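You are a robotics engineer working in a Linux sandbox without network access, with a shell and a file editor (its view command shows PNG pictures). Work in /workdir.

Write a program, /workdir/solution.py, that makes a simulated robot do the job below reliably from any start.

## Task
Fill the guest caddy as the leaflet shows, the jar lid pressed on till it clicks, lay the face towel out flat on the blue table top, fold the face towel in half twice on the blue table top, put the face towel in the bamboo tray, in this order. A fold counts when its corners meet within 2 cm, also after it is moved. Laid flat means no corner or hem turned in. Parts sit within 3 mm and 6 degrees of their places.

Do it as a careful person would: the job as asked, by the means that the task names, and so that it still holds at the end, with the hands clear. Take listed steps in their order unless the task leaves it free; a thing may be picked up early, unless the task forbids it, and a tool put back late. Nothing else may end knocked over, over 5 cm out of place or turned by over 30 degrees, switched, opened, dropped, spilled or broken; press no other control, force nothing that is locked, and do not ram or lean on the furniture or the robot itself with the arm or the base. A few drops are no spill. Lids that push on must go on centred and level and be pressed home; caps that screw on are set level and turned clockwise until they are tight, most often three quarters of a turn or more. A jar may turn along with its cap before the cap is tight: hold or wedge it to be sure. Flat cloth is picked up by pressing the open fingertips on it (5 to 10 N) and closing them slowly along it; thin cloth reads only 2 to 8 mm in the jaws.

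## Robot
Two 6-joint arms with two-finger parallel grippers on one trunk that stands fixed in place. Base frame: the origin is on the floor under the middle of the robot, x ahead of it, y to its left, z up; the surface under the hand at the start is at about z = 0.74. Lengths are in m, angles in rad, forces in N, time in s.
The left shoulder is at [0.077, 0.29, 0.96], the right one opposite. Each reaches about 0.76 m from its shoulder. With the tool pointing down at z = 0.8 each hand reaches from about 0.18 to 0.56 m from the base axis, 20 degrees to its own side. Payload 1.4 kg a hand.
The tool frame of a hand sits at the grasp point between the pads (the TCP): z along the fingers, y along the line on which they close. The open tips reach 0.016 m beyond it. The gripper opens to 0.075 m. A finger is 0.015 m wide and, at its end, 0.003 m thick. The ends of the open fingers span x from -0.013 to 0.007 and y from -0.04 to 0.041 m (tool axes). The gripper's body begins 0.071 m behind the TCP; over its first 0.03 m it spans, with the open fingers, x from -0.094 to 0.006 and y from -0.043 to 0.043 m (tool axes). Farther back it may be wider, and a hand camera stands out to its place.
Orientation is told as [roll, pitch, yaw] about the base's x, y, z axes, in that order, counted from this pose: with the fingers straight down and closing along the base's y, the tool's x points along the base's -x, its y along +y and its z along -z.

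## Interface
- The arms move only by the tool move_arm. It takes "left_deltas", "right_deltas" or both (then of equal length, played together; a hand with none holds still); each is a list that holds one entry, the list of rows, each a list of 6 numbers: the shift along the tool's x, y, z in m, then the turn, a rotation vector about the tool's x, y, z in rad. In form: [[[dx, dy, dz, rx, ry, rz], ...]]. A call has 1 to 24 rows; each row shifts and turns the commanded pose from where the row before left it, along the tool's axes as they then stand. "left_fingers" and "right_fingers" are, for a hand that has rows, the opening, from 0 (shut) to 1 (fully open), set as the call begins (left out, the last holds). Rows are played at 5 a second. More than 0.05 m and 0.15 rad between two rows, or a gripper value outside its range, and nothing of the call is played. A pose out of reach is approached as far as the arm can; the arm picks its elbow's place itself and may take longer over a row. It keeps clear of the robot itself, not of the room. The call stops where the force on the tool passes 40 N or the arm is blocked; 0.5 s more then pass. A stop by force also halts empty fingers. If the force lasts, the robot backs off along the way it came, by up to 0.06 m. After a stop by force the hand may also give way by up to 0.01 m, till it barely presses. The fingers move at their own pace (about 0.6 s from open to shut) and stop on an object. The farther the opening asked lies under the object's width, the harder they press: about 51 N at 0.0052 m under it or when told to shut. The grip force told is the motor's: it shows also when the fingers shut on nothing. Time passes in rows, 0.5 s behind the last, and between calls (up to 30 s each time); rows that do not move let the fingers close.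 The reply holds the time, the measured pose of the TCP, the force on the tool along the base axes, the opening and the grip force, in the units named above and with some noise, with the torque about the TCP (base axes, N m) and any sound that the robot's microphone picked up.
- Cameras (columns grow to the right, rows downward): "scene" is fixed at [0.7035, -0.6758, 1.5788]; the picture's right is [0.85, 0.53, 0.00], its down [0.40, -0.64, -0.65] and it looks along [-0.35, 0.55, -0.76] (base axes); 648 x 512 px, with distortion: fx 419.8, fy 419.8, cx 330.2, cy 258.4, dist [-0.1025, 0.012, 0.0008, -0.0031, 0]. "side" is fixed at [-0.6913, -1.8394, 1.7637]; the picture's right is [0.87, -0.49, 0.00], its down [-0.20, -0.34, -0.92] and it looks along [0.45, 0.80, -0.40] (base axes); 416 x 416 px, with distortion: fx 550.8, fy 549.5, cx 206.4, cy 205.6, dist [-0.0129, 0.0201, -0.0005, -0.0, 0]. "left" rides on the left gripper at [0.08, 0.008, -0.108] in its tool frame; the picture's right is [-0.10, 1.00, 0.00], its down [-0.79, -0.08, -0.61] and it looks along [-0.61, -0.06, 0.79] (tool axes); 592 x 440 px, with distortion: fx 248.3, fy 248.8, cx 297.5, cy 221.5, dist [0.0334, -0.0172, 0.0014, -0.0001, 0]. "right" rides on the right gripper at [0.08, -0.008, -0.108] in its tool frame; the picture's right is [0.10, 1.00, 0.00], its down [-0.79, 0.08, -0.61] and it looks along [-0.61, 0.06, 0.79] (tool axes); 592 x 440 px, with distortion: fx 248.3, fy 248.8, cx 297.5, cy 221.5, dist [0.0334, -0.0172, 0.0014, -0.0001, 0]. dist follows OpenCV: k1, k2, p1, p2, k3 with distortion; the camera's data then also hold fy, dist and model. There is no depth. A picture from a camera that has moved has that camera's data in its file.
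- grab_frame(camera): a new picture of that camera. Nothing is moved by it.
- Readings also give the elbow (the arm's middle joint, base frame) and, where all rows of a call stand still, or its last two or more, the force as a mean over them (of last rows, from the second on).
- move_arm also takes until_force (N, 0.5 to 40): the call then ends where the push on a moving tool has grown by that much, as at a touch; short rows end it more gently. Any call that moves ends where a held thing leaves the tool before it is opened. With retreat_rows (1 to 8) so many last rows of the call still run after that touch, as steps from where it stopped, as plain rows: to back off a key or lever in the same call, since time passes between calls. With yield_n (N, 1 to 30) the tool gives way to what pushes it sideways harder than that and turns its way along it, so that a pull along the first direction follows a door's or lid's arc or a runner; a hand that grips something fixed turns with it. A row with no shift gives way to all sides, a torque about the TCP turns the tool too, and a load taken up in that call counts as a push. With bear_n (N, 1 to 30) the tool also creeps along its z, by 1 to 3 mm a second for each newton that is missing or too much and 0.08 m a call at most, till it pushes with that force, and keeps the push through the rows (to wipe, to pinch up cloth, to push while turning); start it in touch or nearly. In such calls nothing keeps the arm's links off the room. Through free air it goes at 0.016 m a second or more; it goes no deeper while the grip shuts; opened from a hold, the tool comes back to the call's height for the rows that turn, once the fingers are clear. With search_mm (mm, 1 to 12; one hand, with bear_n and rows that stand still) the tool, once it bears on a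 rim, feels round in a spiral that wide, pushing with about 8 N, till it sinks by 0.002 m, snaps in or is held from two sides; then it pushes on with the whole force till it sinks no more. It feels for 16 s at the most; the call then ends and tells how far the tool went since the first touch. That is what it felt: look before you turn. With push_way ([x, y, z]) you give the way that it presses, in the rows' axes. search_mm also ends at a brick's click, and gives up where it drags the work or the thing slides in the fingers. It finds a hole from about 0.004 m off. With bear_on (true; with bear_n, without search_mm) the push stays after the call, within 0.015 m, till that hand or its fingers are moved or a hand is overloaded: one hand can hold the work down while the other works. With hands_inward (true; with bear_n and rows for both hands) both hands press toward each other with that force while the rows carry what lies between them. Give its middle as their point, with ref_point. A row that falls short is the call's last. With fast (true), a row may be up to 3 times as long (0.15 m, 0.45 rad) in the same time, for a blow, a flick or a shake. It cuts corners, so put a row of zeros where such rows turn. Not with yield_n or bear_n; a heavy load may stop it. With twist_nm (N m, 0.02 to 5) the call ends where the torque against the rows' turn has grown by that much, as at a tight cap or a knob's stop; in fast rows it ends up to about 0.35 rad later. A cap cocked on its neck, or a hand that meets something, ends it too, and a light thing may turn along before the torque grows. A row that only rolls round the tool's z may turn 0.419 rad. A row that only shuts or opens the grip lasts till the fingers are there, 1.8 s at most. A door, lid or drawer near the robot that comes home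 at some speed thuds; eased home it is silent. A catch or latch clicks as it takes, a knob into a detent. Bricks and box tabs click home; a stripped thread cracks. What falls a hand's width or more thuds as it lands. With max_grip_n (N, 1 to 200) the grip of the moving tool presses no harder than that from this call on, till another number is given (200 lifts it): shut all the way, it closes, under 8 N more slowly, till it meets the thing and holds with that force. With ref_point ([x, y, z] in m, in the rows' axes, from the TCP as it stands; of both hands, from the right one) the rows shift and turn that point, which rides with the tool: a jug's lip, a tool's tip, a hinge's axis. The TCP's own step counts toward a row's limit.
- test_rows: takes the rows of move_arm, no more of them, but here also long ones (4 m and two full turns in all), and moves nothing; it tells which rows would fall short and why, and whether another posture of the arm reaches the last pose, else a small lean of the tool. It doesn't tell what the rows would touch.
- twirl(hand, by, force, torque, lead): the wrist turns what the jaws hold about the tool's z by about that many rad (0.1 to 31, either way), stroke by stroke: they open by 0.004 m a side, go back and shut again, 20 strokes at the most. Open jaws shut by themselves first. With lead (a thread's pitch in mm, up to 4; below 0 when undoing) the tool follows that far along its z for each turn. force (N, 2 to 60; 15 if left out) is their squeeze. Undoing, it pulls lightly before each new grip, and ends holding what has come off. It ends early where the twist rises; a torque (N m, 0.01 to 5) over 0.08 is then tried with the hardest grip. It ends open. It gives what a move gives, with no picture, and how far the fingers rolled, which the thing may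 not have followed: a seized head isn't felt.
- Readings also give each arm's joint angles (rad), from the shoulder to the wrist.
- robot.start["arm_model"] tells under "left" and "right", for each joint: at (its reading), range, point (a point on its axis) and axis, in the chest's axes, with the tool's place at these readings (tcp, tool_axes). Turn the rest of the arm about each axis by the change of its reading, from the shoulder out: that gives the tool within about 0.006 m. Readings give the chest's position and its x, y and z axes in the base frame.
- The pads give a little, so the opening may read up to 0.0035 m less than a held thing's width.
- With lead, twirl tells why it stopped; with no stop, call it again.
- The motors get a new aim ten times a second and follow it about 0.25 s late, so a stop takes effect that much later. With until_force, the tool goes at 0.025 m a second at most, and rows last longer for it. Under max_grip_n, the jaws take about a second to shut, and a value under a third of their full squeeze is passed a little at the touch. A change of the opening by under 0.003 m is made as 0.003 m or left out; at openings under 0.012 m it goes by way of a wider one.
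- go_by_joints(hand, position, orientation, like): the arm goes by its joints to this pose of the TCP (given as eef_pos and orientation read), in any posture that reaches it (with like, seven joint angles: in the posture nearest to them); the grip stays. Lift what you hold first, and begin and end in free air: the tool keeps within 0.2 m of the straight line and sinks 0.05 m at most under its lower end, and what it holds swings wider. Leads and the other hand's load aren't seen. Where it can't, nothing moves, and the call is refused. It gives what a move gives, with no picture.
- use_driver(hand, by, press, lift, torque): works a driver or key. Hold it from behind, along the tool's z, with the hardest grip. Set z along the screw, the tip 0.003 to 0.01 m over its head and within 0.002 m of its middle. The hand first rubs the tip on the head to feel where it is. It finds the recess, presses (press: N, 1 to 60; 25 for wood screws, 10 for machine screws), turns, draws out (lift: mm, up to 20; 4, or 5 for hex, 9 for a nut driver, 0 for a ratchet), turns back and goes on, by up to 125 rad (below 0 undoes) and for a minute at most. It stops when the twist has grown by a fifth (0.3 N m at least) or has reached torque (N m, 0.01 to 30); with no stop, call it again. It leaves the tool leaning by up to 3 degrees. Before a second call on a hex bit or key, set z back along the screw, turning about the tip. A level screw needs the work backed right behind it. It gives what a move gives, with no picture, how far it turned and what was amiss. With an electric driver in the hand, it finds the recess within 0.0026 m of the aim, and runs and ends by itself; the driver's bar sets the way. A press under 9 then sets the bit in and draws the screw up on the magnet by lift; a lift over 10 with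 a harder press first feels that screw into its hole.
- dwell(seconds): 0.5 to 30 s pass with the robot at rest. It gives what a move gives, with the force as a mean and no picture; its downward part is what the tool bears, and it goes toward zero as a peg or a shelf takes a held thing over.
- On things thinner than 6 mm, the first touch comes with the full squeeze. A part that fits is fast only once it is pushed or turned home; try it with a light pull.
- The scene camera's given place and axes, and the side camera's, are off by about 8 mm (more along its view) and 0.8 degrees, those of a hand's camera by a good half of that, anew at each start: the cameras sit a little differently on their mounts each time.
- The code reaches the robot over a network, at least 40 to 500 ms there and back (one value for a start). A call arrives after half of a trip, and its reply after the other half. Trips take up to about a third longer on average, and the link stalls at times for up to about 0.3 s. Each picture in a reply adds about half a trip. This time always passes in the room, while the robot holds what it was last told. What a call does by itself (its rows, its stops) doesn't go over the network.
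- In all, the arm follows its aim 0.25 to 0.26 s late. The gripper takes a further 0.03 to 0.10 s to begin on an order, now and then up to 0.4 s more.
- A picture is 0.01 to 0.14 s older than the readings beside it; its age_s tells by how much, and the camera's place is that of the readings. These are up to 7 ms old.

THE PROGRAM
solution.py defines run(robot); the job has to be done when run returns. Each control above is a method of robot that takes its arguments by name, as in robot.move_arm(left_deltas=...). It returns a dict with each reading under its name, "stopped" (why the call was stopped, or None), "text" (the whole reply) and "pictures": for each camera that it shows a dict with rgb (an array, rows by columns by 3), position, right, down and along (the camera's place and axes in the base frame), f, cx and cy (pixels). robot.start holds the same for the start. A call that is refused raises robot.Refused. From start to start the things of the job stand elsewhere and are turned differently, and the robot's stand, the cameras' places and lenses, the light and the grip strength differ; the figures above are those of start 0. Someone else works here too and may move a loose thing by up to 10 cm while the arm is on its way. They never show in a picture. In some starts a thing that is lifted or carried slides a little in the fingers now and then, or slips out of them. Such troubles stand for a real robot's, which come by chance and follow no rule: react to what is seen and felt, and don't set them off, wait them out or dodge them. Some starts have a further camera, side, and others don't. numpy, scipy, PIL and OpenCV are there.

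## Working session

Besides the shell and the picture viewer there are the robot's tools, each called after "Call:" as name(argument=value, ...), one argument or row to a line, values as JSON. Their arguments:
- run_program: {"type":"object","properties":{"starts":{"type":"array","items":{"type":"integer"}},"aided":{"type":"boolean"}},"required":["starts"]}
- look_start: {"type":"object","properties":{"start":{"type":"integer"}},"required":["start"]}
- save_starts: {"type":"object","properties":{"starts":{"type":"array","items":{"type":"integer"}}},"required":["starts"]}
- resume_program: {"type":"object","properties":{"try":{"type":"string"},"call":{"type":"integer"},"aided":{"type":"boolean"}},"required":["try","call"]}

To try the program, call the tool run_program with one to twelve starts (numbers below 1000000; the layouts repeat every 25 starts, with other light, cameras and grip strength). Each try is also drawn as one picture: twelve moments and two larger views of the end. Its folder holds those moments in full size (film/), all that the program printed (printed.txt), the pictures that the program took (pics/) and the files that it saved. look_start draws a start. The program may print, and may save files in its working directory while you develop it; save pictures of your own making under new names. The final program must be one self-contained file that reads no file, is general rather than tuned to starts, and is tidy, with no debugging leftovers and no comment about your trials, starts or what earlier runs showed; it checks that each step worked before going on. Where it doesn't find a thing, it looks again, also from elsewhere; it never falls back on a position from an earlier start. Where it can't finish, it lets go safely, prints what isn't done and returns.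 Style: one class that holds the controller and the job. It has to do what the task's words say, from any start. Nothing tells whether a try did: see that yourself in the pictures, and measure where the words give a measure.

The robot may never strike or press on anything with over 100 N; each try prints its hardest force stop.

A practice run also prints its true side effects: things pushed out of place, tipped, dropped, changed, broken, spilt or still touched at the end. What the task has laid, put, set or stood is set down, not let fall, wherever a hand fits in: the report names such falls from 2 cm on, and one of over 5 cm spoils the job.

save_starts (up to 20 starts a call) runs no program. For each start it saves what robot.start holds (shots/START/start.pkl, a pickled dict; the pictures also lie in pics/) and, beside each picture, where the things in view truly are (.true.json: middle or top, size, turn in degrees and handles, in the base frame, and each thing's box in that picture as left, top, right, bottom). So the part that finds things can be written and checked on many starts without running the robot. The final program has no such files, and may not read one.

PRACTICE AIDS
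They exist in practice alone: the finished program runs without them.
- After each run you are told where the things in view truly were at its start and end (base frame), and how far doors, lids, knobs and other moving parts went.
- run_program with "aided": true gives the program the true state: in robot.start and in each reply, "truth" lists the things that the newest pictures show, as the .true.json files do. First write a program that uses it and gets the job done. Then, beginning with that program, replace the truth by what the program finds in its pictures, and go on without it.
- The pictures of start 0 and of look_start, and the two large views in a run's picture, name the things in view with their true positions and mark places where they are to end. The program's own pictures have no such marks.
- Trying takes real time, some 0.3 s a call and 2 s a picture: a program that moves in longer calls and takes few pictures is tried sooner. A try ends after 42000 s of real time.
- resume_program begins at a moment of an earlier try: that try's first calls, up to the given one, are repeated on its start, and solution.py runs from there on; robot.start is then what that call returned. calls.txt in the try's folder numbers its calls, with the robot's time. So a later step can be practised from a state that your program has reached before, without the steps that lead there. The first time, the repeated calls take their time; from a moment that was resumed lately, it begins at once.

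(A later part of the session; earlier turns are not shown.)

```bash
cd /workdir && cat > /tmp/a.py <<'EOF'
import sys; sys.path.insert(0,'/workdir/dev')
from lib import *
r='018_start1'; D=run_log(r); S=states(r)
for k in (155,158):
    J=job_at(D,S,k); v=J.look(D['calls'][k-1][1]['camera']); print(v.hand,J.table)
    for p in [(.42,-.05),(.42,-.15),(.42,-.25),(.47,-.26),(.36,-.2),(.3,-.15),(.55,-.15),(.455,-.45)]:
        px=project(v,at(p,.745)[None]); print(p,sample(v.rgb,px)[0],sample(v.red,px),sample(v.blue,px),sample(v.light,px),sample(colour_mask(v,['towel']),px))
# exposure over all starts
for s in range(40):
    try: st=pickle.load(open(f'shots/{s}/start.pkl','rb'))
    except: continue
    print(s,[ (table_colour(make_view(st['pictures'][h])) if table_colour(make_view(st['pictures'][h])) is not None else np.zeros(3)).round().astype(int).tolist() for h in HANDS],end='; ')
EOF
python /tmp/a.py
```

```text
right {'left': array([208.85, 218.92, 225.85], dtype=float32), 'right': array([148.58, 155.36, 166.25], dtype=float32)}
(0.42, -0.05) [218.93 170.62  56.8 ] [0.29] [-1.13] [0.12] [1.]
(0.42, -0.15) [207.02 157.5   50.98] [0.31] [-1.14] [0.04] [1.]
(0.42, -0.25) [207.02 159.49  50.91] [0.3] [-1.15] [0.06] [1.]
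(0.47, -0.26) [189.07 141.75  44.5 ] [0.33] [-1.18] [-0.07] [1.]
(0.36, -0.2) [204.64 156.94  51.21] [0.3] [-1.14] [0.04] [1.]
(0.3, -0.15) [153.48 159.22 169.79] [0.01] [-0.01] [0.05] [0.]
(0.55, -0.15) [156.64 162.41 174.52] [0.01] [-0.] [0.08] [0.]
(0.455, -0.45) [214.24 165.1  104.  ] [0.3] [-0.52] [0.08] [0.02]
left {'left': array([214.3 , 226.91, 237.91], dtype=float32), 'right': array([148.58, 155.36, 166.25], dtype=float32)}
(0.42, -0.05) [254.72 254.85 107.19] [0.06] [-0.89] [0.13] [0.81]
(0.42, -0.15) [254.93 254.93 112.25] [0.06] [-0.84] [0.13] [0.6]
(0.42, -0.25) [253.57 254.   120.  ] [0.06] [-0.78] [0.13] [0.33]
(0.47, -0.26) [255.   241.56  81.47] [0.11] [-1.09] [0.08] [1.]
(0.36, -0.2) [255.   254.92  92.69] [0.06] [-1.03] [0.13] [1.]
(0.3, -0.15) [201.74 212.5  222.37] [0.01] [-0.01] [-0.04] [0.]
(0.55, -0.15) [225.51 238.   248.91] [0.] [-0.] [0.06] [0.]
(0.455, -0.45) [254.7  248.05 154.99] [0.08] [-0.5] [0.1] [0.02]
0 [[168, 173, 176], [148, 150, 149]]; 1 [[199, 210, 220], [150, 157, 168]]; 2 [[131, 139, 148], [133, 141, 149]]; 3 [[117, 138, 158], [120, 134, 151]]; 4 [[141, 157, 174], [148, 158, 172]]; 5 [[149, 150, 156], [156, 167, 183]]; 6 [[182, 196, 199], [170, 177, 180]]; 7 [[165, 180, 199], [195, 187, 198]]; 8 [[144, 150, 149], [118, 125, 129]]; 9 [[162, 170, 182], [138, 149, 160]]; 10 [[153, 167, 188], [175, 188, 221]]; 11 [[128, 136, 146], [135, 148, 161]]; 12 [[140, 156, 176], [127, 140, 158]]; 13 [[171, 183, 199], [149, 156, 169]]; 14 [[170, 170, 175], [159, 179, 195]]; 15 [[142, 152, 162], [142, 155, 169]]; 16 [[141, 147, 151], [141, 150, 153]]; 17 [[158, 177, 194], [143, 161, 178]]; 18 [[143, 163, 185], [157, 176, 197]]; 19 [[159, 169, 177], [165, 162, 164]]; 20 [[136, 150, 165], [122, 135, 146]]; 21 [[169, 175, 182], [169, 180, 188]]; 22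 [[157, 171, 181], [138, 149, 158]]; 23 [[142, 152, 160], [132, 141, 144]]; 24 [[136, 145, 160], [136, 143, 155]]; 25 [[128, 144, 157], [140, 146, 152]]; 26 [[145, 154, 171], [133, 146, 163]]; 27 [[164, 177, 191], [139, 149, 161]]; 28 [[151, 155, 158], [178, 191, 197]]; 29 [[137, 150, 163], [118, 129, 138]]; 30 [[139, 145, 147], [154, 161, 166]]; 31 [[173, 177, 184], [166, 166, 170]]; 32 [[154, 169, 194], [125, 134, 150]]; 33 [[139, 155, 164], [158, 166, 174]]; 34 [[159, 172, 182], [157, 170, 183]]; 35 [[133, 137, 141], [141, 147, 156]]; 36 [[166, 175, 184], [164, 170, 173]]; 37 [[195, 203, 219], [156, 164, 180]]; 38 [[132, 148, 167], [147, 161, 183]]; 39 [[150, 156, 164], [151, 162, 178]]; 
```

```bash
cd /workdir && cat > /tmp/e.py <<'EOF'
import sys; sys.path.insert(0,'/workdir/dev')
from ed import edit
edit('/workdir/src/30_vision.py', ('''            redder = view.red - red
            if colour in ("wood", "towel"):
                redder[(view.rgb[..., 0] > 248) & (redder < 0)] = 0.0
            far = (redder / red_spread) ** 2 + ((view.blue - blue) / blue_spread) ** 2
''','''            redder, bluer = view.red - red, view.blue - blue
            if colour in ("wood", "towel", "white"):
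                # Channels at their limit make warm colours look greyer than they are.
                redder -= np.minimum(redder, 0.0) * (view.rgb[..., 0] > 248)
                bluer -= np.clip(bluer, 0.0, 0.22) * (view.rgb[..., 1] > 250)
            far = (redder / red_spread) ** 2 + (bluer / blue_spread) ** 2
'''))
EOF
python /tmp/e.py; python dev/rs.py 017_start1 152 x8.py 'ARGS={}'
```

```text
Traceback (most recent call last):
  File "/tmp/e.py", line 3, in <module>
    edit('/workdir/src/30_vision.py', ('''            redder = view.red - red
    ~~~~^^^^^^^^^^^^^^^^^^^^^^^^^^^^^^^^^^^^^^^^^^^^^^^^^^^^^^^^^^^^^^^^^^^^^
  File "/workdir/dev/ed.py", line 2, in edit
    p='/workdir/'+p; s=open(p).read()
                       ~~~~^^^
FileNotFoundError: [Errno 2] No such file or directory: '/workdir//workdir/src/30_vision.py'
```

Call:
resume_program(
  try="017_start1",
  call=152,
  aided=true,
)

```text
start 1: the program ran to its end; ended at 312 s after 34 calls; force stops 0; side effects: none; picture: runs/019_start1/film.png
truly, at the start (base frame, m): tooth mug middle [0.414, 0.314, 0.782], turned -97.0 degrees; balm jar middle [0.301, 0.327, 0.767], turned -106.0 degrees; soap dish middle [0.385, 0.088, 0.753], turned -152.0 degrees; lotion bottle middle [0.445, 0.168, 0.784], turned -90.0 degrees; guest soap middle [0.39, 0.394, 0.751], turned -112.0 degrees; jar lid middle [0.341, 0.194, 0.747], turned -49.0 degrees; face towel middle [0.511, -0.2, 0.762], its own corners [[0.58, -0.107, 0.743], [0.553, -0.245, 0.743], [0.546, -0.296, 0.744], [0.394, -0.121, 0.749]], 31% lying open; blue table top top [0.63, -0.12, 0.74], turned -90.0 degrees; bamboo tray top [0.455, -0.47, 0.745], turned -90.0 degrees; guest caddy middle [0.53, 0.19,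 0.751], turned -90.0 degrees; bamboo tray middle [0.455, -0.47, 0.751], turned -90.0 degrees
truly, at the end (base frame, m): tooth mug middle [0.414, 0.314, 0.782], turned -97.0 degrees; balm jar middle [0.301, 0.327, 0.767], turned -106.0 degrees; soap dish middle [0.385, 0.088, 0.753], turned -152.0 degrees; lotion bottle middle [0.445, 0.168, 0.784], turned -90.0 degrees; guest soap middle [0.39, 0.394, 0.751], turned -112.0 degrees; jar lid middle [0.341, 0.194, 0.747], turned -49.0 degrees; face towel middle [0.421, -0.095, 0.757], its own corners [[0.344, -0.056, 0.754], [0.371, -0.098, 0.743], [0.352, -0.112, 0.743], [0.34, -0.051, 0.757]], 23% lying open; blue table top top [0.63, -0.12, 0.74], turned -90.0 degrees; bamboo tray top [0.455, -0.47, 0.745], turned -90.0 degrees; bamboo tray middle [0.455, -0.47, 0.751], turned -90.0 degrees; guest caddy middle [0.53, 0.19, 0.751], turned -90.0 degrees
```

```bash
cd /workdir; cat runs/019_start1/log.txt | cut -c1-250
```

```text
[153 0] half [[354, 1, 743], [353, -285, 743], [346, -291, 748], [339, -2, 745]] open 0.5 near [15, 9, 9, 15] wide 292 [74.9, 39.8] []
[159 274] HALF open 0.5 top 0.786 [[354, 1, 743], [353, -285, 743], [346, -291, 748], [339, -2, 745]] sides [286.0, 10.5, 289.1, 15.4] jaws [74.9, 74.9]
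[159 274]    seen False 1.0 area 0.0088 ([[343.0, -4.3], [343.3, -217.3], [381.7, -190.2], [394.7, -2.1]], 'sides', [213.1, 46.9, 188.6, 51.8], 'missing', [1.7, 10.3, 6.6, 3.1], 'misfit', 6.3)
[162 281] near right [338, -1] [-5, 3]
[162 281] near right [343, -217] [0, 0]
[166 286] settle err [-0.4, 0.6, -0.4] 
[167 288] down {'right': [-1, -2, 3]}
[168 288] pressed [[354, 1, 743], [353, -285, 743], [346, -291, 748], [339, -2, 745]] open 0.5 near [15, 9, 9, 15] wide 292 [74.9, 41.7] [[410, -111, 747]]
[169 290] grip [(0.0066, 52.8)]
[170 290] pinched [[347, -26, 743], [355, -275, 743], [349, -280, 748], [341, -16, 744]] open 0.43 near [12, 8, 8, 12] wide 264 [74.9, 6.6] [[409, -111, 747]]
[174 295] hang [[354, -90, 803], [362, -152, 743], [346, -169, 743], [351, -77, 804]] open 0.19 near [13, 23, 23, 13] wide 92 [74.9, 6.6] []
[177 301] landing [[349, -6, 752], [373, -64, 744], [354, -77, 743], [345, 0, 753]] open 0.17 near [7, 23, 23, 7] wide 78 [74.9, 6.6] []
[179 304] laid [[346, -69, 755], [374, -109, 743], [354, -123, 743], [342, -64, 759]] open 0.2 near [6, 24, 24, 6] wide 60 [74.9, 6.6] [[414, -152, 759]]
[180 306] grip [(0.0398, 0.2)]
[182 308] free [[344, -56, 754], [371, -98, 743], [352, -112, 743], [340, -51, 757]] open 0.23 near [6, 24, 24, 6] wide 62 [74.9, 39.8] []
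[186 311] end [[344, -56, 754], [371, -98, 743], [352, -112, 743], [340, -51, 757]] open 0.23 near [6, 24, 24, 6] wide 62 [74.9, 74.5] []
```

```bash
cd /workdir && sed -i "s#'/workdir/src/30_vision.py'#'src/30_vision.py'#" /tmp/e.py && python /tmp/e.py && python dev/rs.py 017_start1 152 x8.py 'ARGS={}' && echo built
```

```text
built
```

Call:
resume_program(
  try="017_start1",
  call=152,
  aided=true,
)

```text
start 1: the program ran to its end; ended at 275 s after 7 calls; force stops 0; side effects: none; picture: runs/020_start1/film.png
truly, at the start (base frame, m): tooth mug middle [0.414, 0.314, 0.782], turned -97.0 degrees; balm jar middle [0.301, 0.327, 0.767], turned -106.0 degrees; soap dish middle [0.385, 0.088, 0.753], turned -152.0 degrees; lotion bottle middle [0.445, 0.168, 0.784], turned -90.0 degrees; guest soap middle [0.39, 0.394, 0.751], turned -112.0 degrees; jar lid middle [0.341, 0.194, 0.747], turned -49.0 degrees; face towel middle [0.511, -0.2, 0.762], its own corners [[0.58, -0.107, 0.743], [0.553, -0.245, 0.743], [0.546, -0.296, 0.744], [0.394, -0.121, 0.749]], 31% lying open; blue table top top [0.63, -0.12, 0.74], turned -90.0 degrees; bamboo tray top [0.455, -0.47, 0.745], turned -90.0 degrees; guest caddy middle [0.53, 0.19, 0.751], turned -90.0 degrees; bamboo tray middle [0.455, -0.47, 0.751], turned -90.0 degrees
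truly, at the end (base frame, m): tooth mug middle [0.414, 0.314, 0.782], turned -97.0 degrees; balm jar middle [0.301, 0.327, 0.767], turned -106.0 degrees; soap dish middle [0.385, 0.088, 0.753], turned -152.0 degrees; lotion bottle middle [0.445, 0.168, 0.784], turned -90.0 degrees; guest soap middle [0.39, 0.394, 0.751], turned -112.0 degrees; jar lid middle [0.341, 0.194, 0.747], turned -49.0 degrees; face towel middle [0.415, -0.144, 0.747], its own corners [[0.354, 0.001, 0.743], [0.353, -0.285, 0.743], [0.346, -0.291, 0.748], [0.339, -0.002, 0.745]], 50% lying open; blue table top top [0.63, -0.12, 0.74], turned -90.0 degrees; bamboo tray top [0.455, -0.47, 0.745], turned -90.0 degrees; bamboo tray middle [0.455, -0.47, 0.751], turned -90.0 degrees; guest caddy middle [0.53, 0.19, 0.751], turned -90.0 degrees
Traceback (most recent call last):
  File "solution.py", line 1764, in run
    main(tap)
    ~~~~^^^^^
  File "solution.py", line 1928, in main
    fold2(J, **ARGS)
    ~~~~~^^^^^^^^^^^
  File "solution.py", line 1913, in fold2
    cl, _ = seen(J, 'HALF', np.array([[.34, 0], [.34, -.29], [.49, -.29], [.49, 0]])); q = quadrangle(cl).corners
                                                                                           ^^^^^^^^^^^^^^^^^^^^^^
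AttributeError: 'NoneType' object has no attribute 'corners'
```

```bash
cd /workdir; cat runs/020_start1/log.txt | cut -c1-250;  python dev/t_sc.py 4 320 020_1:170 020_1:171:right 020_1:174 020_1:177 020_1:179 020_1:182 020_1:183:right 020_1:186
```

```text
[153 0] half [[354, 1, 743], [353, -285, 743], [346, -291, 748], [339, -2, 745]] open 0.5 near [15, 9, 9, 15] wide 292 [74.9, 39.8] []
[159 274] HALF open 0.5 top 0.786 [[354, 1, 743], [353, -285, 743], [346, -291, 748], [339, -2, 745]] sides [286.0, 10.5, 289.1, 15.4] jaws [74.9, 74.9]
[159 274]    seen False 1.0 area 0.04 None
[159 274] Traceback (most recent call last):
  File "solution.py", line 1764, in run
    main(tap)
    ~~~~^^^^^
  File "solution.py", line 1928, in main
    fold2(J, **ARGS)
    ~~~~~^^^^^^^^^^^
  File "solution.py", line 1913, in fold2
    cl, _ = seen(J, 'HALF', np.array([[.34, 0], [.34, -.29], [.49, -.29], [.49, 0]])); q = quadrangle(cl).corners
                                                                                           ^^^^^^^^^^^^^^^^^^^^^^
AttributeError: 'NoneType' object has no attribute 'corners'
```

```bash
cd /workdir && cat > /tmp/a.py <<'EOF'
import sys; sys.path.insert(0,'/workdir/dev')
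from lib import *
ims=[]
for r in ('019_start1','020_start1'):
    D=run_log(r); S=states(r); k=158
    J=job_at(D,S,k); v=J.look(D['calls'][k-1][1]['camera']); print(v.hand,J.table)
    for p in [(.42,-.05),(.42,-.15),(.42,-.25),(.44,-.22),(.47,-.26),(.36,-.2),(.3,-.15),(.55,-.15),(.455,-.45)]:
        px=project(v,at(p,.745)[None]); print(p,sample(v.rgb,px)[0],sample(v.red,px),sample(v.blue,px),sample(v.light,px),sample(colour_mask(v,['towel']),px))
    ims+=[bgr(v)[:220],cv2.cvtColor((colour_mask(v,['towel'])*255).astype(np.uint8),cv2.COLOR_GRAY2BGR)[:220]]
montage(ims,2,'view/a.png',1.0,None,['']*4)
EOF
python /tmp/a.py
```

```text
left {'left': array([252.77, 258.57, 258.65], dtype=float32), 'right': array([161.17, 168.55, 180.63], dtype=float32)}
(0.42, -0.05) [254.63 255.   127.73] [0.02] [-0.68] [0.] [0.84]
(0.42, -0.15) [255.   254.84 131.06] [0.02] [-0.65] [0.] [0.72]
(0.42, -0.25) [254.88 254.5  142.5 ] [0.02] [-0.57] [0.] [0.37]
(0.44, -0.22) [254.94 255.   140.94] [0.02] [-0.58] [0.] [0.42]
(0.47, -0.26) [255.   255.    97.84] [0.02] [-0.93] [0.] [1.]
(0.36, -0.2) [255.   254.91 109.75] [0.02] [-0.83] [0.] [1.]
(0.3, -0.15) [235.8  249.09 254.8 ] [-0.03] [0.02] [-0.02] [0.]
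(0.55, -0.15) [254.87 254.27 254.87] [0.02] [0.] [-0.] [0.]
(0.455, -0.45) [254.74 254.74 180.68] [0.02] [-0.33] [-0.] [0.03]
left {'left': array([252.65, 258.58, 258.66], dtype=float32), 'right': array([161.18, 168.59, 180.46], dtype=float32)}
(0.42, -0.05) [254.63 255.   128.09] [0.02] [-0.68] [0.] [0.83]
(0.42, -0.15) [254.84 254.03 132.47] [0.03] [-0.63] [-0.] [0.66]
(0.42, -0.25) [254.22 254.81 141.21] [0.02] [-0.58] [0.] [0.4]
(0.44, -0.22) [254.97 255.   140.97] [0.02] [-0.58] [0.] [0.42]
(0.47, -0.26) [255.   255.   100.25] [0.02] [-0.91] [0.] [1.]
(0.36, -0.2) [255.   255.   107.84] [0.02] [-0.84] [0.] [1.]
(0.3, -0.15) [235.16 249.16 253.66] [-0.03] [0.02] [-0.02] [0.]
(0.55, -0.15) [255.   254.28 255.  ] [0.02] [0.] [-0.] [0.]
(0.455, -0.45) [255.   254.73 180.71] [0.02] [-0.33] [0.] [0.03]
```

```bash
cd /workdir && cat > /tmp/a.py <<'EOF'
import sys; sys.path.insert(0,'/workdir/dev')
from lib import *
for r in ('015_start1','017_start1','018_start1','019_start1'):
    D=run_log(r); t=0
    for cam in HANDS:
        o=[]
        for i,(n,kw,rr) in enumerate(D['calls']):
            t=rr.get('time_s',t)
            if n=='grab_frame' and kw['camera']==cam:
                v=make_view(rr['pictures'][cam]); c=table_colour(v)
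                fing=np.median(v.rgb[385:420,260:330,1])
                o.append('%d@%.0f:%s/%.0f/%.0f'%(i+1,t,'-' if c is None else int(c[1]),v.rgb.mean(),fing))
        print(r,cam,' '.join(o))
print([k for k in rr['pictures'][kw['camera']]] if n=='grab_frame' else '')
EOF
python /tmp/a.py; cat runs/019_start1/pics/*left.json | head -30
```

```text
015_start1 left 2@2:210/163/61 5@6:196/148/67 8@12:209/141/49 11@15:212/158/63 18@27:202/168/74 21@34:202/129/43 24@36:204/128/45 33@48:201/123/44 55@93:-/156/69 58@99:-/151/36 67@115:-/161/38 76@128:-/173/44 91@156:-/160/72 97@172:-/139/52 119@213:-/154/69 125@227:-/168/53 128@230:-/131/49 146@265:218/162/66 170@307:250/174/47
015_start1 right 3@2:157/120/37 6@6:165/123/39 9@12:156/110/41 12@15:150/123/31 15@20:160/136/34 22@34:-/114/36 25@36:-/122/41 42@66:-/102/23 46@74:-/109/36 49@78:-/99/31 52@85:143/116/30 59@99:-/105/27 68@115:-/99/25 77@128:-/103/26 88@148:156/129/34 94@165:-/89/37 98@172:-/96/31 106@186:-/104/24 110@194:-/108/35 113@198:-/111/35 116@205:145/119/31 122@222:-/90/34 126@227:-/114/29 129@230:-/105/35 137@243:-/118/32 140@247:-/119/31 143@256:147/119/32 150@275:-/120/31 152@278:-/130/29 154@279:-/126/27 162@293:145/115/32 165@296:150/119/33 167@300:160/129/32 174@315:-/119/31 182@329:153/121/36 185@334:-/111/34 188@337:-/114/35 191@340:160/124/38
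017_start1 left 124@227:-/172/54 137@239:-/186/58 150@258:214/172/51 153@263:238/182/74
017_start1 right 125@227:-/125/37 138@239:-/132/36 151@258:-/135/41
018_start1 left 158@274:225/172/54
018_start1 right 155@267:154/124/34
019_start1 left 158@274:258/193/65
019_start1 right 155@267:167/135/37 162@281:157/132/37 171@290:170/141/39 183@308:195/161/48 185@311:171/133/42
['position', 'right', 'down', 'along', 'f', 'cx', 'cy', 'fy', 'dist', 'model', 'age_s', 'rgb']
{"position": [0.1938, 0.0082, 1.1154], "right": [0.1931, 0.9811, -0.0058], "down": [0.5223, -0.0978, 0.8471], "along": [0.8306, -0.1666, -0.5314], "f": 248.3, "cx": 297.5, "cy": 221.5, "fy": 248.8, "dist": [0.0334, -0.0172, 0.0014, -0.0001, 0], "model": "radial", "age_s": 0.052}
```

```bash
cd /workdir && cat > /tmp/e.py <<'EOF'
import sys; sys.path.insert(0,'/workdir/dev')
from ed import edit
edit('src/50_core.py', ('''    def look(self, hand):
''','''    def picture(self, hand):
        """A picture from a hand; the best of a few where they come overexposed."""
        views = []
        while len(views) < 4 and all(glare(view) > 0.12 for view in views):
            views.append(make_view(self.robot.grab_frame(camera=hand)["pictures"][hand]))
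        return min(views, key=glare)

    def look(self, hand):
'''), ('''        view = make_view(self.robot.grab_frame(camera=hand)["pictures"][hand])
        place''','''        view = self.picture(hand)
        place'''))
edit('src/30_vision.py', ('''def table_colour(view):''','''def glare(view):
    """The share of the picture's upper half that is overexposed."""
    return (view.rgb[:len(view.rgb) // 2, :, 1] > 250).mean()


def table_colour(view):'''))
EOF
python /tmp/e.py && python dev/rs.py 017_start1 152 x8.py 'ARGS={}' && echo built
```

```text
built
```

Call:
resume_program(
  try="017_start1",
  call=152,
  aided=true,
)

```text
start 1: the program ran to its end; ended at 313 s after 37 calls; force stops 0; side effects: none; picture: runs/021_start1/film.png
truly, at the start (base frame, m): tooth mug middle [0.414, 0.314, 0.782], turned -97.0 degrees; balm jar middle [0.301, 0.327, 0.767], turned -106.0 degrees; soap dish middle [0.385, 0.088, 0.753], turned -152.0 degrees; lotion bottle middle [0.445, 0.168, 0.784], turned -90.0 degrees; guest soap middle [0.39, 0.394, 0.751], turned -112.0 degrees; jar lid middle [0.341, 0.194, 0.747], turned -49.0 degrees; face towel middle [0.511, -0.2, 0.762], its own corners [[0.58, -0.107, 0.743], [0.553, -0.245, 0.743], [0.546, -0.296, 0.744], [0.394, -0.121, 0.749]], 31% lying open; blue table top top [0.63, -0.12, 0.74], turned -90.0 degrees; bamboo tray top [0.455, -0.47, 0.745], turned -90.0 degrees; guest caddy middle [0.53, 0.19, 0.751], turned -90.0 degrees; bamboo tray middle [0.455, -0.47, 0.751], turned -90.0 degrees
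truly, at the end (base frame, m): tooth mug middle [0.414, 0.314, 0.782], turned -97.0 degrees; balm jar middle [0.301, 0.327, 0.767], turned -106.0 degrees; soap dish middle [0.385, 0.088, 0.753], turned -152.0 degrees; lotion bottle middle [0.445, 0.168, 0.784], turned -90.0 degrees; guest soap middle [0.39, 0.394, 0.751], turned -112.0 degrees; jar lid middle [0.341, 0.194, 0.747], turned -49.0 degrees; face towel middle [0.419, -0.132, 0.752], its own corners [[0.361, -0.05, 0.753], [0.372, -0.087, 0.743], [0.34, -0.106, 0.746], [0.35, -0.048, 0.757]], 29% lying open; blue table top top [0.63, -0.12, 0.74], turned -90.0 degrees; bamboo tray top [0.455, -0.47, 0.745], turned -90.0 degrees; bamboo tray middle [0.455, -0.47, 0.751], turned -90.0 degrees; guest caddy middle [0.53, 0.19, 0.751], turned -90.0 degrees
```

```bash
cd /workdir; cat runs/021_start1/log.txt | cut -c1-250
```

```text
[153 0] half [[354, 1, 743], [353, -285, 743], [346, -291, 748], [339, -2, 745]] open 0.5 near [15, 9, 9, 15] wide 292 [74.9, 39.8] []
[162 274] HALF open 0.5 top 0.786 [[354, 1, 743], [353, -285, 743], [346, -291, 748], [339, -2, 745]] sides [286.0, 10.5, 289.1, 15.4] jaws [74.9, 74.9]
[162 274]    seen False 1.0 area 0.0449 ([[341.4, -2.6], [344.8, -296.2], [499.8, -293.1], [493.2, 0.7]], 'sides', [293.6, 155.1, 293.8, 151.9], 'missing', [3.1, 5.4, 4.0, 3.2], 'misfit', 4.2)
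[165 282] near right [338, 1] [-3, 3]
[165 282] near right [346, -298] [1, -2]
[169 287] settle err [-0.1, 0.7, -0.9] 
[170 289] down {'right': [-1, -1, 3]}
[171 289] pressed [[354, 1, 743], [353, -285, 743], [346, -291, 748], [339, -2, 745]] open 0.5 near [15, 9, 9, 15] wide 292 [74.9, 41.7] [[411, -149, 747]]
[172 292] grip [(0.007, 52.0)]
[173 292] pinched [[355, -12, 743], [356, -274, 743], [350, -279, 747], [343, -14, 745]] open 0.44 near [12, 8, 8, 12] wide 267 [74.9, 7.0] [[410, -150, 747]]
[177 296] hang [[370, -132, 760], [360, -160, 766], [345, -161, 778], [358, -109, 769]] open 0.11 near [26, 15, 15, 26] wide 54 [74.9, 7.0] []
[180 302] landing [[370, -23, 743], [363, -69, 743], [339, -86, 744], [357, -14, 743]] open 0.18 near [16, 29, 29, 16] wide 74 [74.9, 7.0] []
[182 305] laid [[362, -60, 755], [375, -90, 743], [340, -115, 745], [350, -58, 758]] open 0.28 near [12, 33, 43, 12] wide 59 [74.9, 6.6] [[414, -196, 756]]
[183 307] grip [(0.0398, 0.0)]
[185 309] free [[361, -50, 753], [372, -87, 743], [340, -106, 746], [350, -48, 757]] open 0.29 near [11, 37, 37, 11] wide 60 [74.9, 39.8] []
[189 312] end [[361, -50, 753], [372, -87, 743], [340, -106, 746], [350, -48, 757]] open 0.29 near [11, 37, 37, 11] wide 60 [74.9, 74.9] []
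```

```bash
cd /workdir && python dev/t_sc.py 4 320 021_1:173 021_1:174:right 021_1:177 021_1:180 021_1:182 021_1:185 021_1:186:right 021_1:189
```

```text
(no output)
```

View /workdir/view/a.png

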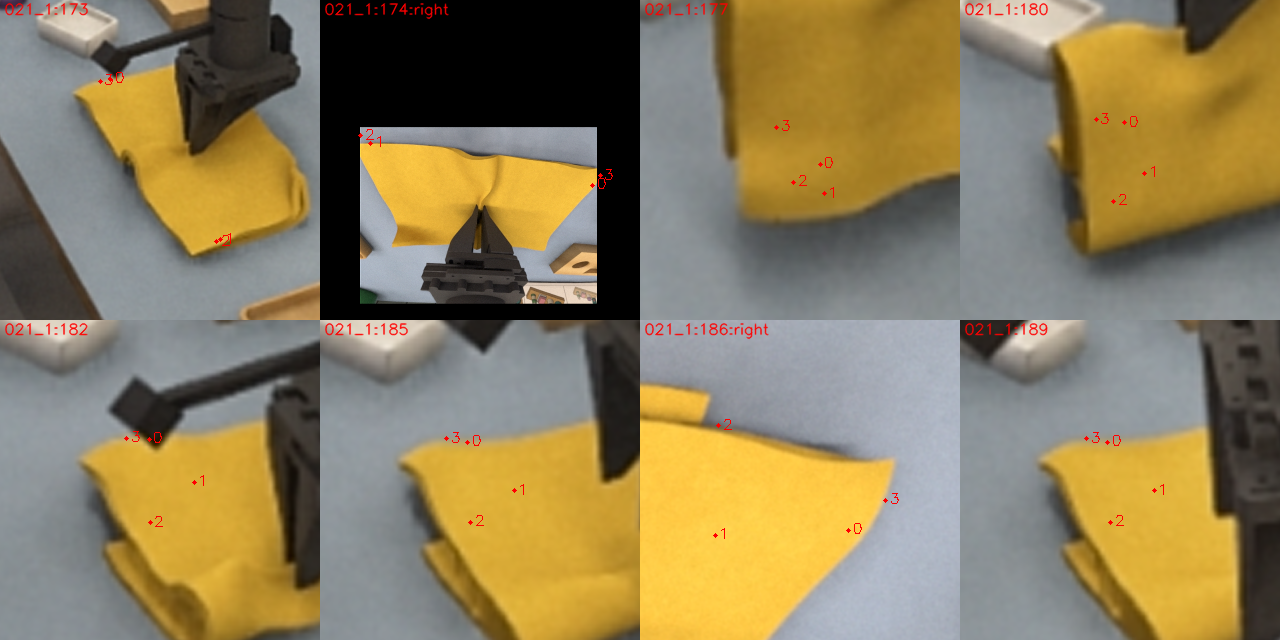

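```bash
cd /workdir && python - <<'EOF'
s=open('dev/t_sc.py').read()
s=s.replace("m=(px.max(0)+px.min(0))/2; s=size/(np.ptp(px,axis=0).max()*1.25+50)","c=np.array(t.get('centre') or t['middle']); m=project(v,c); s=size/max(np.ptp(px,axis=0).max()*1.25+50,0.3*v.matrix[0,0]/norm(c-v.place))")
s=s.replace("    for i,p in enumerate(px*s","    if os.environ.get('MK'):\n      for i,p in enumerate(px*s")
open('dev/t_sc.py','w').write(s)
EOF
python dev/t_sc.py 4 320 021_1:173 021_1:177 021_1:180 021_1:182 021_1:185 021_1:186:right 021_1:189 && echo ok
```

```text
ok
```

View /workdir/view/a.png

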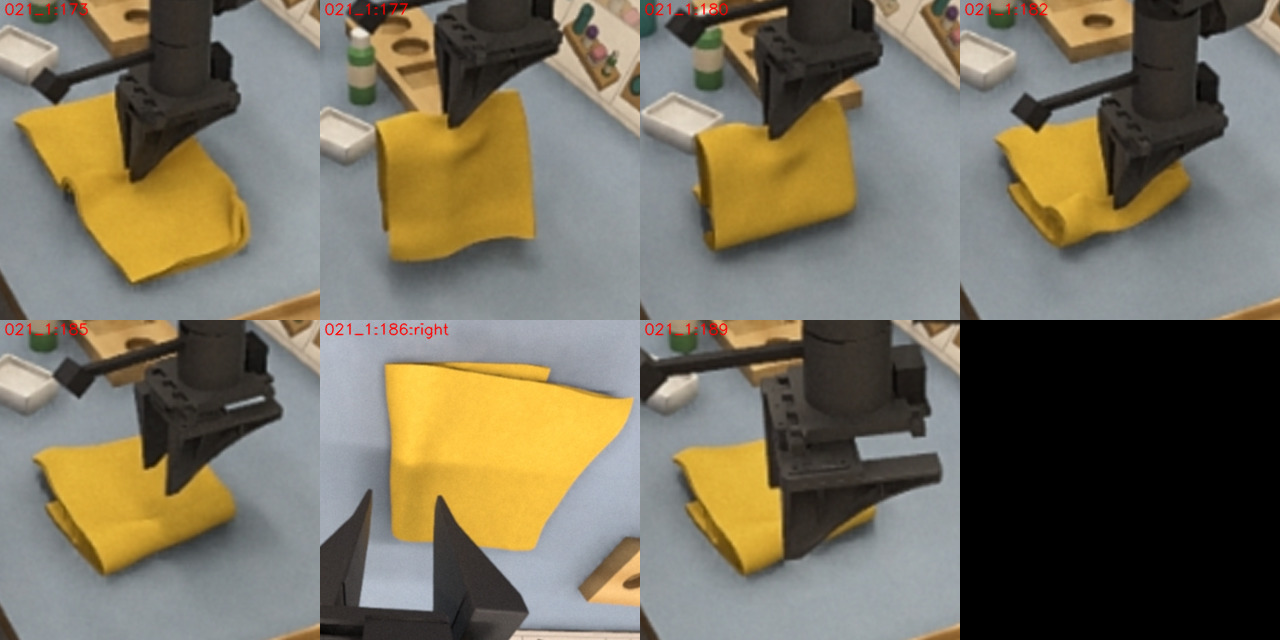

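```bash
cd /workdir && cat > dev/xr.py <<'EOF'

def snap(J, tag=None):
    return rel(J, tag) if tag else tw(J)
def attitude(first, last, share):
    a, b = (np.array([s.yaw, s.pitch, getattr(s, 'roll', 0.0)]) for s in (first, last))
    return a + share * (b - a)
def ridge_spot(J, hand, a, b, inset, bias=0.0, turn=0.0, pitch=None):
    """a, b: corner records of an edge; the hand faces into the cloth"""
    along = unit(b.xy - a.xy); inward = unit(a.inward - (a.inward @ along) * along)
    s = J.spot(hand, a, at((a.xy + b.xy) / 2 + inset * inward + bias * along, CLOTH), heading(inward) + turn)
    if pitch is not None: s.pitch = pitch
    s.ends = (Record(**vars(a)), Record(**vars(b))); s.inward = inward; s.along = along
    return s
def ridge_sight(J, spots, opening):
    J.travel({h: J.aloft(h, [at(s.tip[:2], CLOTH + 0.06)], [(s.yaw, s.pitch)])[0] for h, s in spots.items()}, opening)
    for h, s in spots.items():
        v = J.look(h); new = [near_corner(v, c) for c in s.ends]
        s.tip = s.tip + at(np.mean([n - c.xy for n, c in zip(new, s.ends)], 0), 0)
        for n, c in zip(new, s.ends): c.xy = n
def ridge_pinch(J, spots, opening, press, grip=50.0):
    poses = {h: tip_at(s.tip, CLOTH, tool_axes(s.yaw, s.pitch)) for h, s in spots.items()}
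    J.move({h: [raised(p, 0.035)] for h, p in poses.items()}, step=0.02)
    for h, p in poses.items(): J.settle(h, raised(p, 0.035))
    J.move({h: [p] for h, p in poses.items()}, step=0.008, press=press, rest=1)
    log('down', {h: im(J.tip(h) - s.tip) for h, s in spots.items()})
    J.grip(dict.fromkeys(spots, 0.0), max_grip_n=grip)
    snap(J, 'pinched')
    for h in spots: J.look(h)
    J.move({h: [raised(p, 0.015)] for h, p in poses.items()}, step=0.008)
def ridge_lay(J, spots, way, shift, length=0.135, drag=0.03, low=0.018, high=0.02, roll=0.7, back=0.02):
    """lifts, then lays with the hems trailing; the tips end at tip + shift*way"""
    def over(s, far, z): return at(s.tip[:2] + (shift - far) * way, TABLE + z)
    def rolled(k): return {h: Record(yaw=s.yaw, pitch=s.pitch, roll=-k * roll * np.sign(way @ yawed(s.yaw)[:2, 1])) for h, s in spots.items()}
    J.carry({h: [over(s, shift, 0.06), over(s, shift, length - 0.02), over(s, shift, length + high + 0.01)] for h, s in spots.items()}, spots, spots, 0.015, rest=2)
    snap(J, 'hang')
    J.carry({h: [over(s, length + drag, length + high + 0.01)] for h, s in spots.items()}, spots, spots, 0.015, rest=2)
    steps = [(length + drag - 0.01, length + 0.005), (length - 0.025, length - 0.035)]
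    J.carry({h: [over(s, *x) for x in steps] for h, s in spots.items()}, spots, rolled(0.6), 0.012)
    snap(J, 'landing')
    J.carry({h: [over(s, *x) for x in [(0.05, 0.045), (0.02, low + 0.01), (0.0, low)]] for h, s in spots.items()}, rolled(0.6), rolled(1), 0.012)
    snap(J, 'laid'); log({h: (J.pose(h)[1][:, 2].round(2).tolist()) for h in spots})
    J.grip(dict.fromkeys(spots, 0.02), rows=2)
    J.carry({h: [over(s, -back, low + 0.02), over(s, -2 * back, 0.08)] for h, s in spots.items()}, rolled(1), rolled(0.7), 0.012)
    snap(J, 'free')
    for h in spots: J.look(h)
def fold1(J, sq, opening=0.042, press=6.0, inset=0.025, bias=0.0, shift=0.075, **k):
    c = corners_of(sq)
    spots = {'left': ridge_spot(J, 'left', c[0], c[3], inset, bias), 'right': ridge_spot(J, 'right', c[1], c[2], inset, bias)}
    ridge_sight(J, spots, opening); ridge_pinch(J, spots, opening, press)
    ridge_lay(J, spots, unit(sq[0] - sq[3]), shift, **k)
    return spots
def fold2(J, opening=0.042, press=6.0, inset=0.075, bias=0.0, **k):
    cl, _ = seen(J, 'HALF', np.array([[.34, 0], [.34, -.29], [.49, -.29], [.49, 0]])); q = quadrangle(cl).corners
    c = corners_of(q)
    spots = {'right': ridge_spot(J, 'right', c[0], c[1], inset, bias)}
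    J.park('left')
    ridge_sight(J, spots, opening); ridge_pinch(J, spots, opening, press)
    ridge_lay(J, spots, unit(q[1] - q[0]), 0.05, **k)
    return spots
EOF
cat > dev/x7.py <<'EOF'
def main(robot):
    J = resumed(robot); sq = square_of(rel(J, 'flat'))
    fold1(J, sq, **ARGS)
    J.park('left'); J.look('left')
    fold2(J, **ARGS2)
    J.park('right'); J.look('right'); snap(J, 'end')
run = tapped(main)
EOF
python dev/rs.py 015_start1 121 x7.py 'ARGS={};ARGS2=dict(roll=0.85,low=0.025)' && echo built
```

```text
built
```

Call:
resume_program(
  try="015_start1",
  call=121,
  aided=true,
)

```text
start 1: the program ran to its end; ended at 258 s after 30 calls; force stops 0; side effects: gs towel is still touched; picture: runs/022_start1/film.png
truly, at the start (base frame, m): tooth mug middle [0.414, 0.314, 0.782], turned -97.0 degrees; balm jar middle [0.301, 0.327, 0.767], turned -106.0 degrees; soap dish middle [0.385, 0.088, 0.753], turned -152.0 degrees; lotion bottle middle [0.445, 0.168, 0.784], turned -90.0 degrees; guest soap middle [0.39, 0.394, 0.751], turned -112.0 degrees; jar lid middle [0.341, 0.194, 0.747], turned -49.0 degrees; face towel middle [0.511, -0.2, 0.762], its own corners [[0.58, -0.107, 0.743], [0.553, -0.245, 0.743], [0.546, -0.296, 0.744], [0.394, -0.121, 0.749]], 31% lying open; blue table top top [0.63, -0.12, 0.74], turned -90.0 degrees; bamboo tray top [0.455, -0.47, 0.745], turned -90.0 degrees; guest caddy middle [0.53, 0.19, 0.751], turned -90.0 degrees; bamboo tray middle [0.455, -0.47, 0.751], turned -90.0 degrees
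truly, at the end (base frame, m): tooth mug middle [0.414, 0.314, 0.782], turned -97.0 degrees; balm jar middle [0.301, 0.327, 0.767], turned -106.0 degrees; soap dish middle [0.385, 0.088, 0.753], turned -152.0 degrees; lotion bottle middle [0.445, 0.168, 0.784], turned -90.0 degrees; guest soap middle [0.39, 0.394, 0.751], turned -112.0 degrees; jar lid middle [0.341, 0.194, 0.747], turned -49.0 degrees; face towel middle [0.413, -0.141, 0.747], its own corners [[0.483, 0.007, 0.747], [0.484, -0.288, 0.743], [0.468, -0.291, 0.743], [0.475, 0.005, 0.743]], 51% lying open; blue table top top [0.63, -0.12, 0.74], turned -90.0 degrees; bamboo tray top [0.455, -0.47, 0.745], turned -90.0 degrees; bamboo tray middle [0.455, -0.47, 0.751], turned -90.0 degrees; guest caddy middle [0.53, 0.19, 0.751], turned -90.0 degrees
e "solution.py", line 1927, in fold1
    ridge_lay(J, spots, unit(sq[0] - sq[3]), shift, **k)
    ~~~~~~~~~^^^^^^^^^^^^^^^^^^^^^^^^^^^^^^^^^^^^^^^^^^^
  File "solution.py", line 1920, in ridge_lay
    J.carry({h: [over(s, -back, low + 0.02), over(s, -2 * back, 0.08)] for h, s in spots.items()}, rolled(1), rolled(0.7), 0.012)
    ~~~~~~~^^^^^^^^^^^^^^^^^^^^^^^^^^^^^^^^^^^^^^^^^^^^^^^^^^^^^^^^^^^^^^^^^^^^^^^^^^^^^^^^^^^^^^^^^^^^^^^^^^^^^^^^^^^^^^^^^^^^^^
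  File "solution.py", line 1606, in carry
    raise Trouble(stop)
<run_path>.Trouble: left hand out of reach, approached as far as the arm can
```

```bash
cd /workdir; grep -v 'near \(left\|right\)\|settle\|grip' runs/022_start1/log.txt | cut -c1-220
```

```text
[122 0] flat [[577, 4, 743], [577, -293, 743], [291, -284, 743], [287, 0, 743]] open 1.0 near [290, 286, 284, 284] wide 412 [74.9, 74.5] []
[136 238] down {'left': [0, -3, 1], 'right': [-1, 0, 0]}
[138 240] pinched [[553, 6, 743], [560, -289, 743], [308, -291, 743], [301, 2, 743]] open 0.88 near [252, 252, 252, 252] wide 390 [3.9, 3.9] [[427, -33, 745], [429, -265, 744]]
[144 246] hang [[433, -3, 762], [426, -275, 773], [422, -290, 772], [414, -3, 762]] open 0.11 near [19, 16, 16, 19] wide 287 [3.9, 3.9] []
[147 251] landing [[512, 7, 745], [508, -276, 743], [501, -289, 746], [499, 5, 743]] open 0.27 near [13, 15, 15, 13] wide 296 [3.5, 3.9] []
[149 255] laid [[483, 7, 747], [483, -288, 743], [468, -291, 743], [475, 6, 743]] open 0.51 near [8, 15, 15, 8] wide 298 [3.5, 3.9] [[353, -38, 758], [351, -266, 756]]
[149 255] {'left': [0.64, -0.0, -0.77], 'right': [0.63, -0.02, -0.78]}
[151 257] TEXT left hand out of reach, approached as far as the arm can: row 1 (row 1: the arm would meet the other arm; short by 0.008 m and 0.017 rad)
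[151 257] Traceback (most recent call last):
  File "solution.py", line 1776, in run
    main(tap)
    ~~~~^^^^^
  File "solution.py", line 1945, in main
    fold1(J, sq, **ARGS)
    ~~~~~^^^^^^^^^^^^^^^
  File "solution.py", line 1927, in fold1
    ridge_lay(J, spots, unit(sq[0] - sq[3]), shift, **k)
    ~~~~~~~~~^^^^^^^^^^^^^^^^^^^^^^^^^^^^^^^^^^^^^^^^^^^
  File "solution.py", line 1920, in ridge_lay
    J.carry({h: [over(s, -back, low + 0.02), over(s, -2 * back, 0.08)] for h, s in spots.items()}, rolled(1), rolled(0.7), 0.012)
    ~~~~~~~^^^^^^^^^^^^^^^^^^^^^^^^^^^^^^^^^^^^^^^^^^^^^^^^^^^^^^^^^^^^^^^^^^^^^^^^^^^^^^^^^^^^^^^^^^^^^^^^^^^^^^^^^^^^^^^^^^^^^^
  File "solution.py", line 1606, in carry
    raise Trouble(stop)
<run_path>.Trouble: left hand out of reach, approached as far as the arm can
```

```bash
cd /workdir && cat > dev/x9.py <<'EOF'
def main(robot):
    J = resumed(robot); rng = np.random.default_rng(1); out = []
    J.park(*HANDS)
    t0 = time.time()
    while len(out) < 220:
        mid = np.array([rng.uniform(.3, .5), rng.uniform(-.2, .05), rng.uniform(.78, 1.0)]); a = rng.uniform(-1.3, 1.3)
        way = yawed(a)[:, 1]; way[2] = rng.uniform(-.1, .1); ax = {}
        for h in HANDS:
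            f = J.bearing(h, mid)
            yaw = heading(-SIDE[h] * way) + rng.normal(0, .3) if rng.random() < .5 else f + rng.uniform(-1.9, 1.9)
            ax[h] = tool_axes(yaw, rng.choice([0, 0, .15, .3, .45, .6, -.2]), rng.choice([0, 0, .7, -.7, .35, -.35]))
        ds = np.linspace(.19, .03, 21); qs = {h: [] for h in HANDS}; ok = True
        for h in HANDS:
            for d in ds:
                q, miss = reach(J.arms[h], mid + SIDE[h] * d * way, ax[h], .05)
                if miss > 1e-3 or body_gap(J.arms[h], q, .04) < 0: break
                qs[h].append(q)
            if len(qs[h]) < 12: ok = False; break
        if not ok: continue
        n = min(map(len, qs.values())); g = [arms_gap(J.arms, {h: qs[h][i] for h in HANDS}, .04) for i in (0, n - 1)]
        if g[0] < .06 or g[1] > 0.01: continue
        kw = {h + '_deltas': [J.rows(h, [J.aims[h] + (qs[h][0] - J.aims[h]) * s for s in (0, .34, .67)] + qs[h][:n]).tolist()] for h in HANDS}
        try: r = robot.r.test_rows(**kw); out.append(({h: qs[h][:n] for h in HANDS}, r['text']))
        except robot.Refused as e: log('refused', e); out.append((None, str(e)))
        if len(out) == 110: J.grip(dict.fromkeys(HANDS, 0.0), rows=5)
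    pickle.dump((out, J.arms), open('probe.pkl', 'wb'))
run = tapped(main)
EOF
python dev/rs.py 015_start1 121 x9.py && echo built
```

```text
built
```

Call:
resume_program(
  try="015_start1",
  call=121,
  aided=true,
)

```text
start 1: the program ran to its end; ended at 296 s after 222 calls; force stops 0; side effects: none; picture: runs/023_start1/film.png
truly, at the start (base frame, m): tooth mug middle [0.414, 0.314, 0.782], turned -97.0 degrees; balm jar middle [0.301, 0.327, 0.767], turned -106.0 degrees; soap dish middle [0.385, 0.088, 0.753], turned -152.0 degrees; lotion bottle middle [0.445, 0.168, 0.784], turned -90.0 degrees; guest soap middle [0.39, 0.394, 0.751], turned -112.0 degrees; jar lid middle [0.341, 0.194, 0.747], turned -49.0 degrees; face towel middle [0.511, -0.2, 0.762], its own corners [[0.58, -0.107, 0.743], [0.553, -0.245, 0.743], [0.546, -0.296, 0.744], [0.394, -0.121, 0.749]], 31% lying open; blue table top top [0.63, -0.12, 0.74], turned -90.0 degrees; bamboo tray top [0.455, -0.47, 0.745], turned -90.0 degrees; guest caddy middle [0.53, 0.19, 0.751], turned -90.0 degrees; bamboo tray middle [0.455, -0.47, 0.751], turned -90.0 degrees
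truly, at the end (base frame, m): tooth mug middle [0.414, 0.314, 0.782], turned -97.0 degrees; balm jar middle [0.301, 0.327, 0.767], turned -106.0 degrees; soap dish middle [0.385, 0.088, 0.753], turned -152.0 degrees; lotion bottle middle [0.445, 0.168, 0.784], turned -90.0 degrees; guest soap middle [0.39, 0.394, 0.751], turned -112.0 degrees; jar lid middle [0.341, 0.194, 0.747], turned -49.0 degrees; face towel middle [0.435, -0.143, 0.743], its own corners [[0.577, 0.004, 0.743], [0.577, -0.293, 0.743], [0.291, -0.284, 0.743], [0.287, 0.0, 0.743]], 100% lying open; blue table top top [0.63, -0.12, 0.74], turned -90.0 degrees; bamboo tray top [0.455, -0.47, 0.745], turned -90.0 degrees; bamboo tray middle [0.455, -0.47, 0.751], turned -90.0 degrees; guest caddy middle [0.53, 0.19, 0.751], turned -90.0 degrees
```

```bash
cd /workdir; cut -c1-200 runs/023_start1/log.txt | head -5; python -c "
import pickle
o,a=pickle.load(open('runs/023_start1/probe.pkl','rb'))
for q,t in o[:4]: print(t[:700]); print('--')
"
```

```text
[123 262] grip [(0.0, 46.4), (0.0, 8.4)]
every row is in reach
--
left hand would fall short: row 14, 15 (row 14: the arm would meet the other arm; short by 0.009 m and 0.0 rad; another posture of the arm reaches the last pose)
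right hand would fall short: row 13, 14 (row 13: the arm would meet the other arm; short by 0.007 m and 0.0 rad; another posture of the arm reaches the last pose)
--
every row is in reach
--
every row is in reach
--
```

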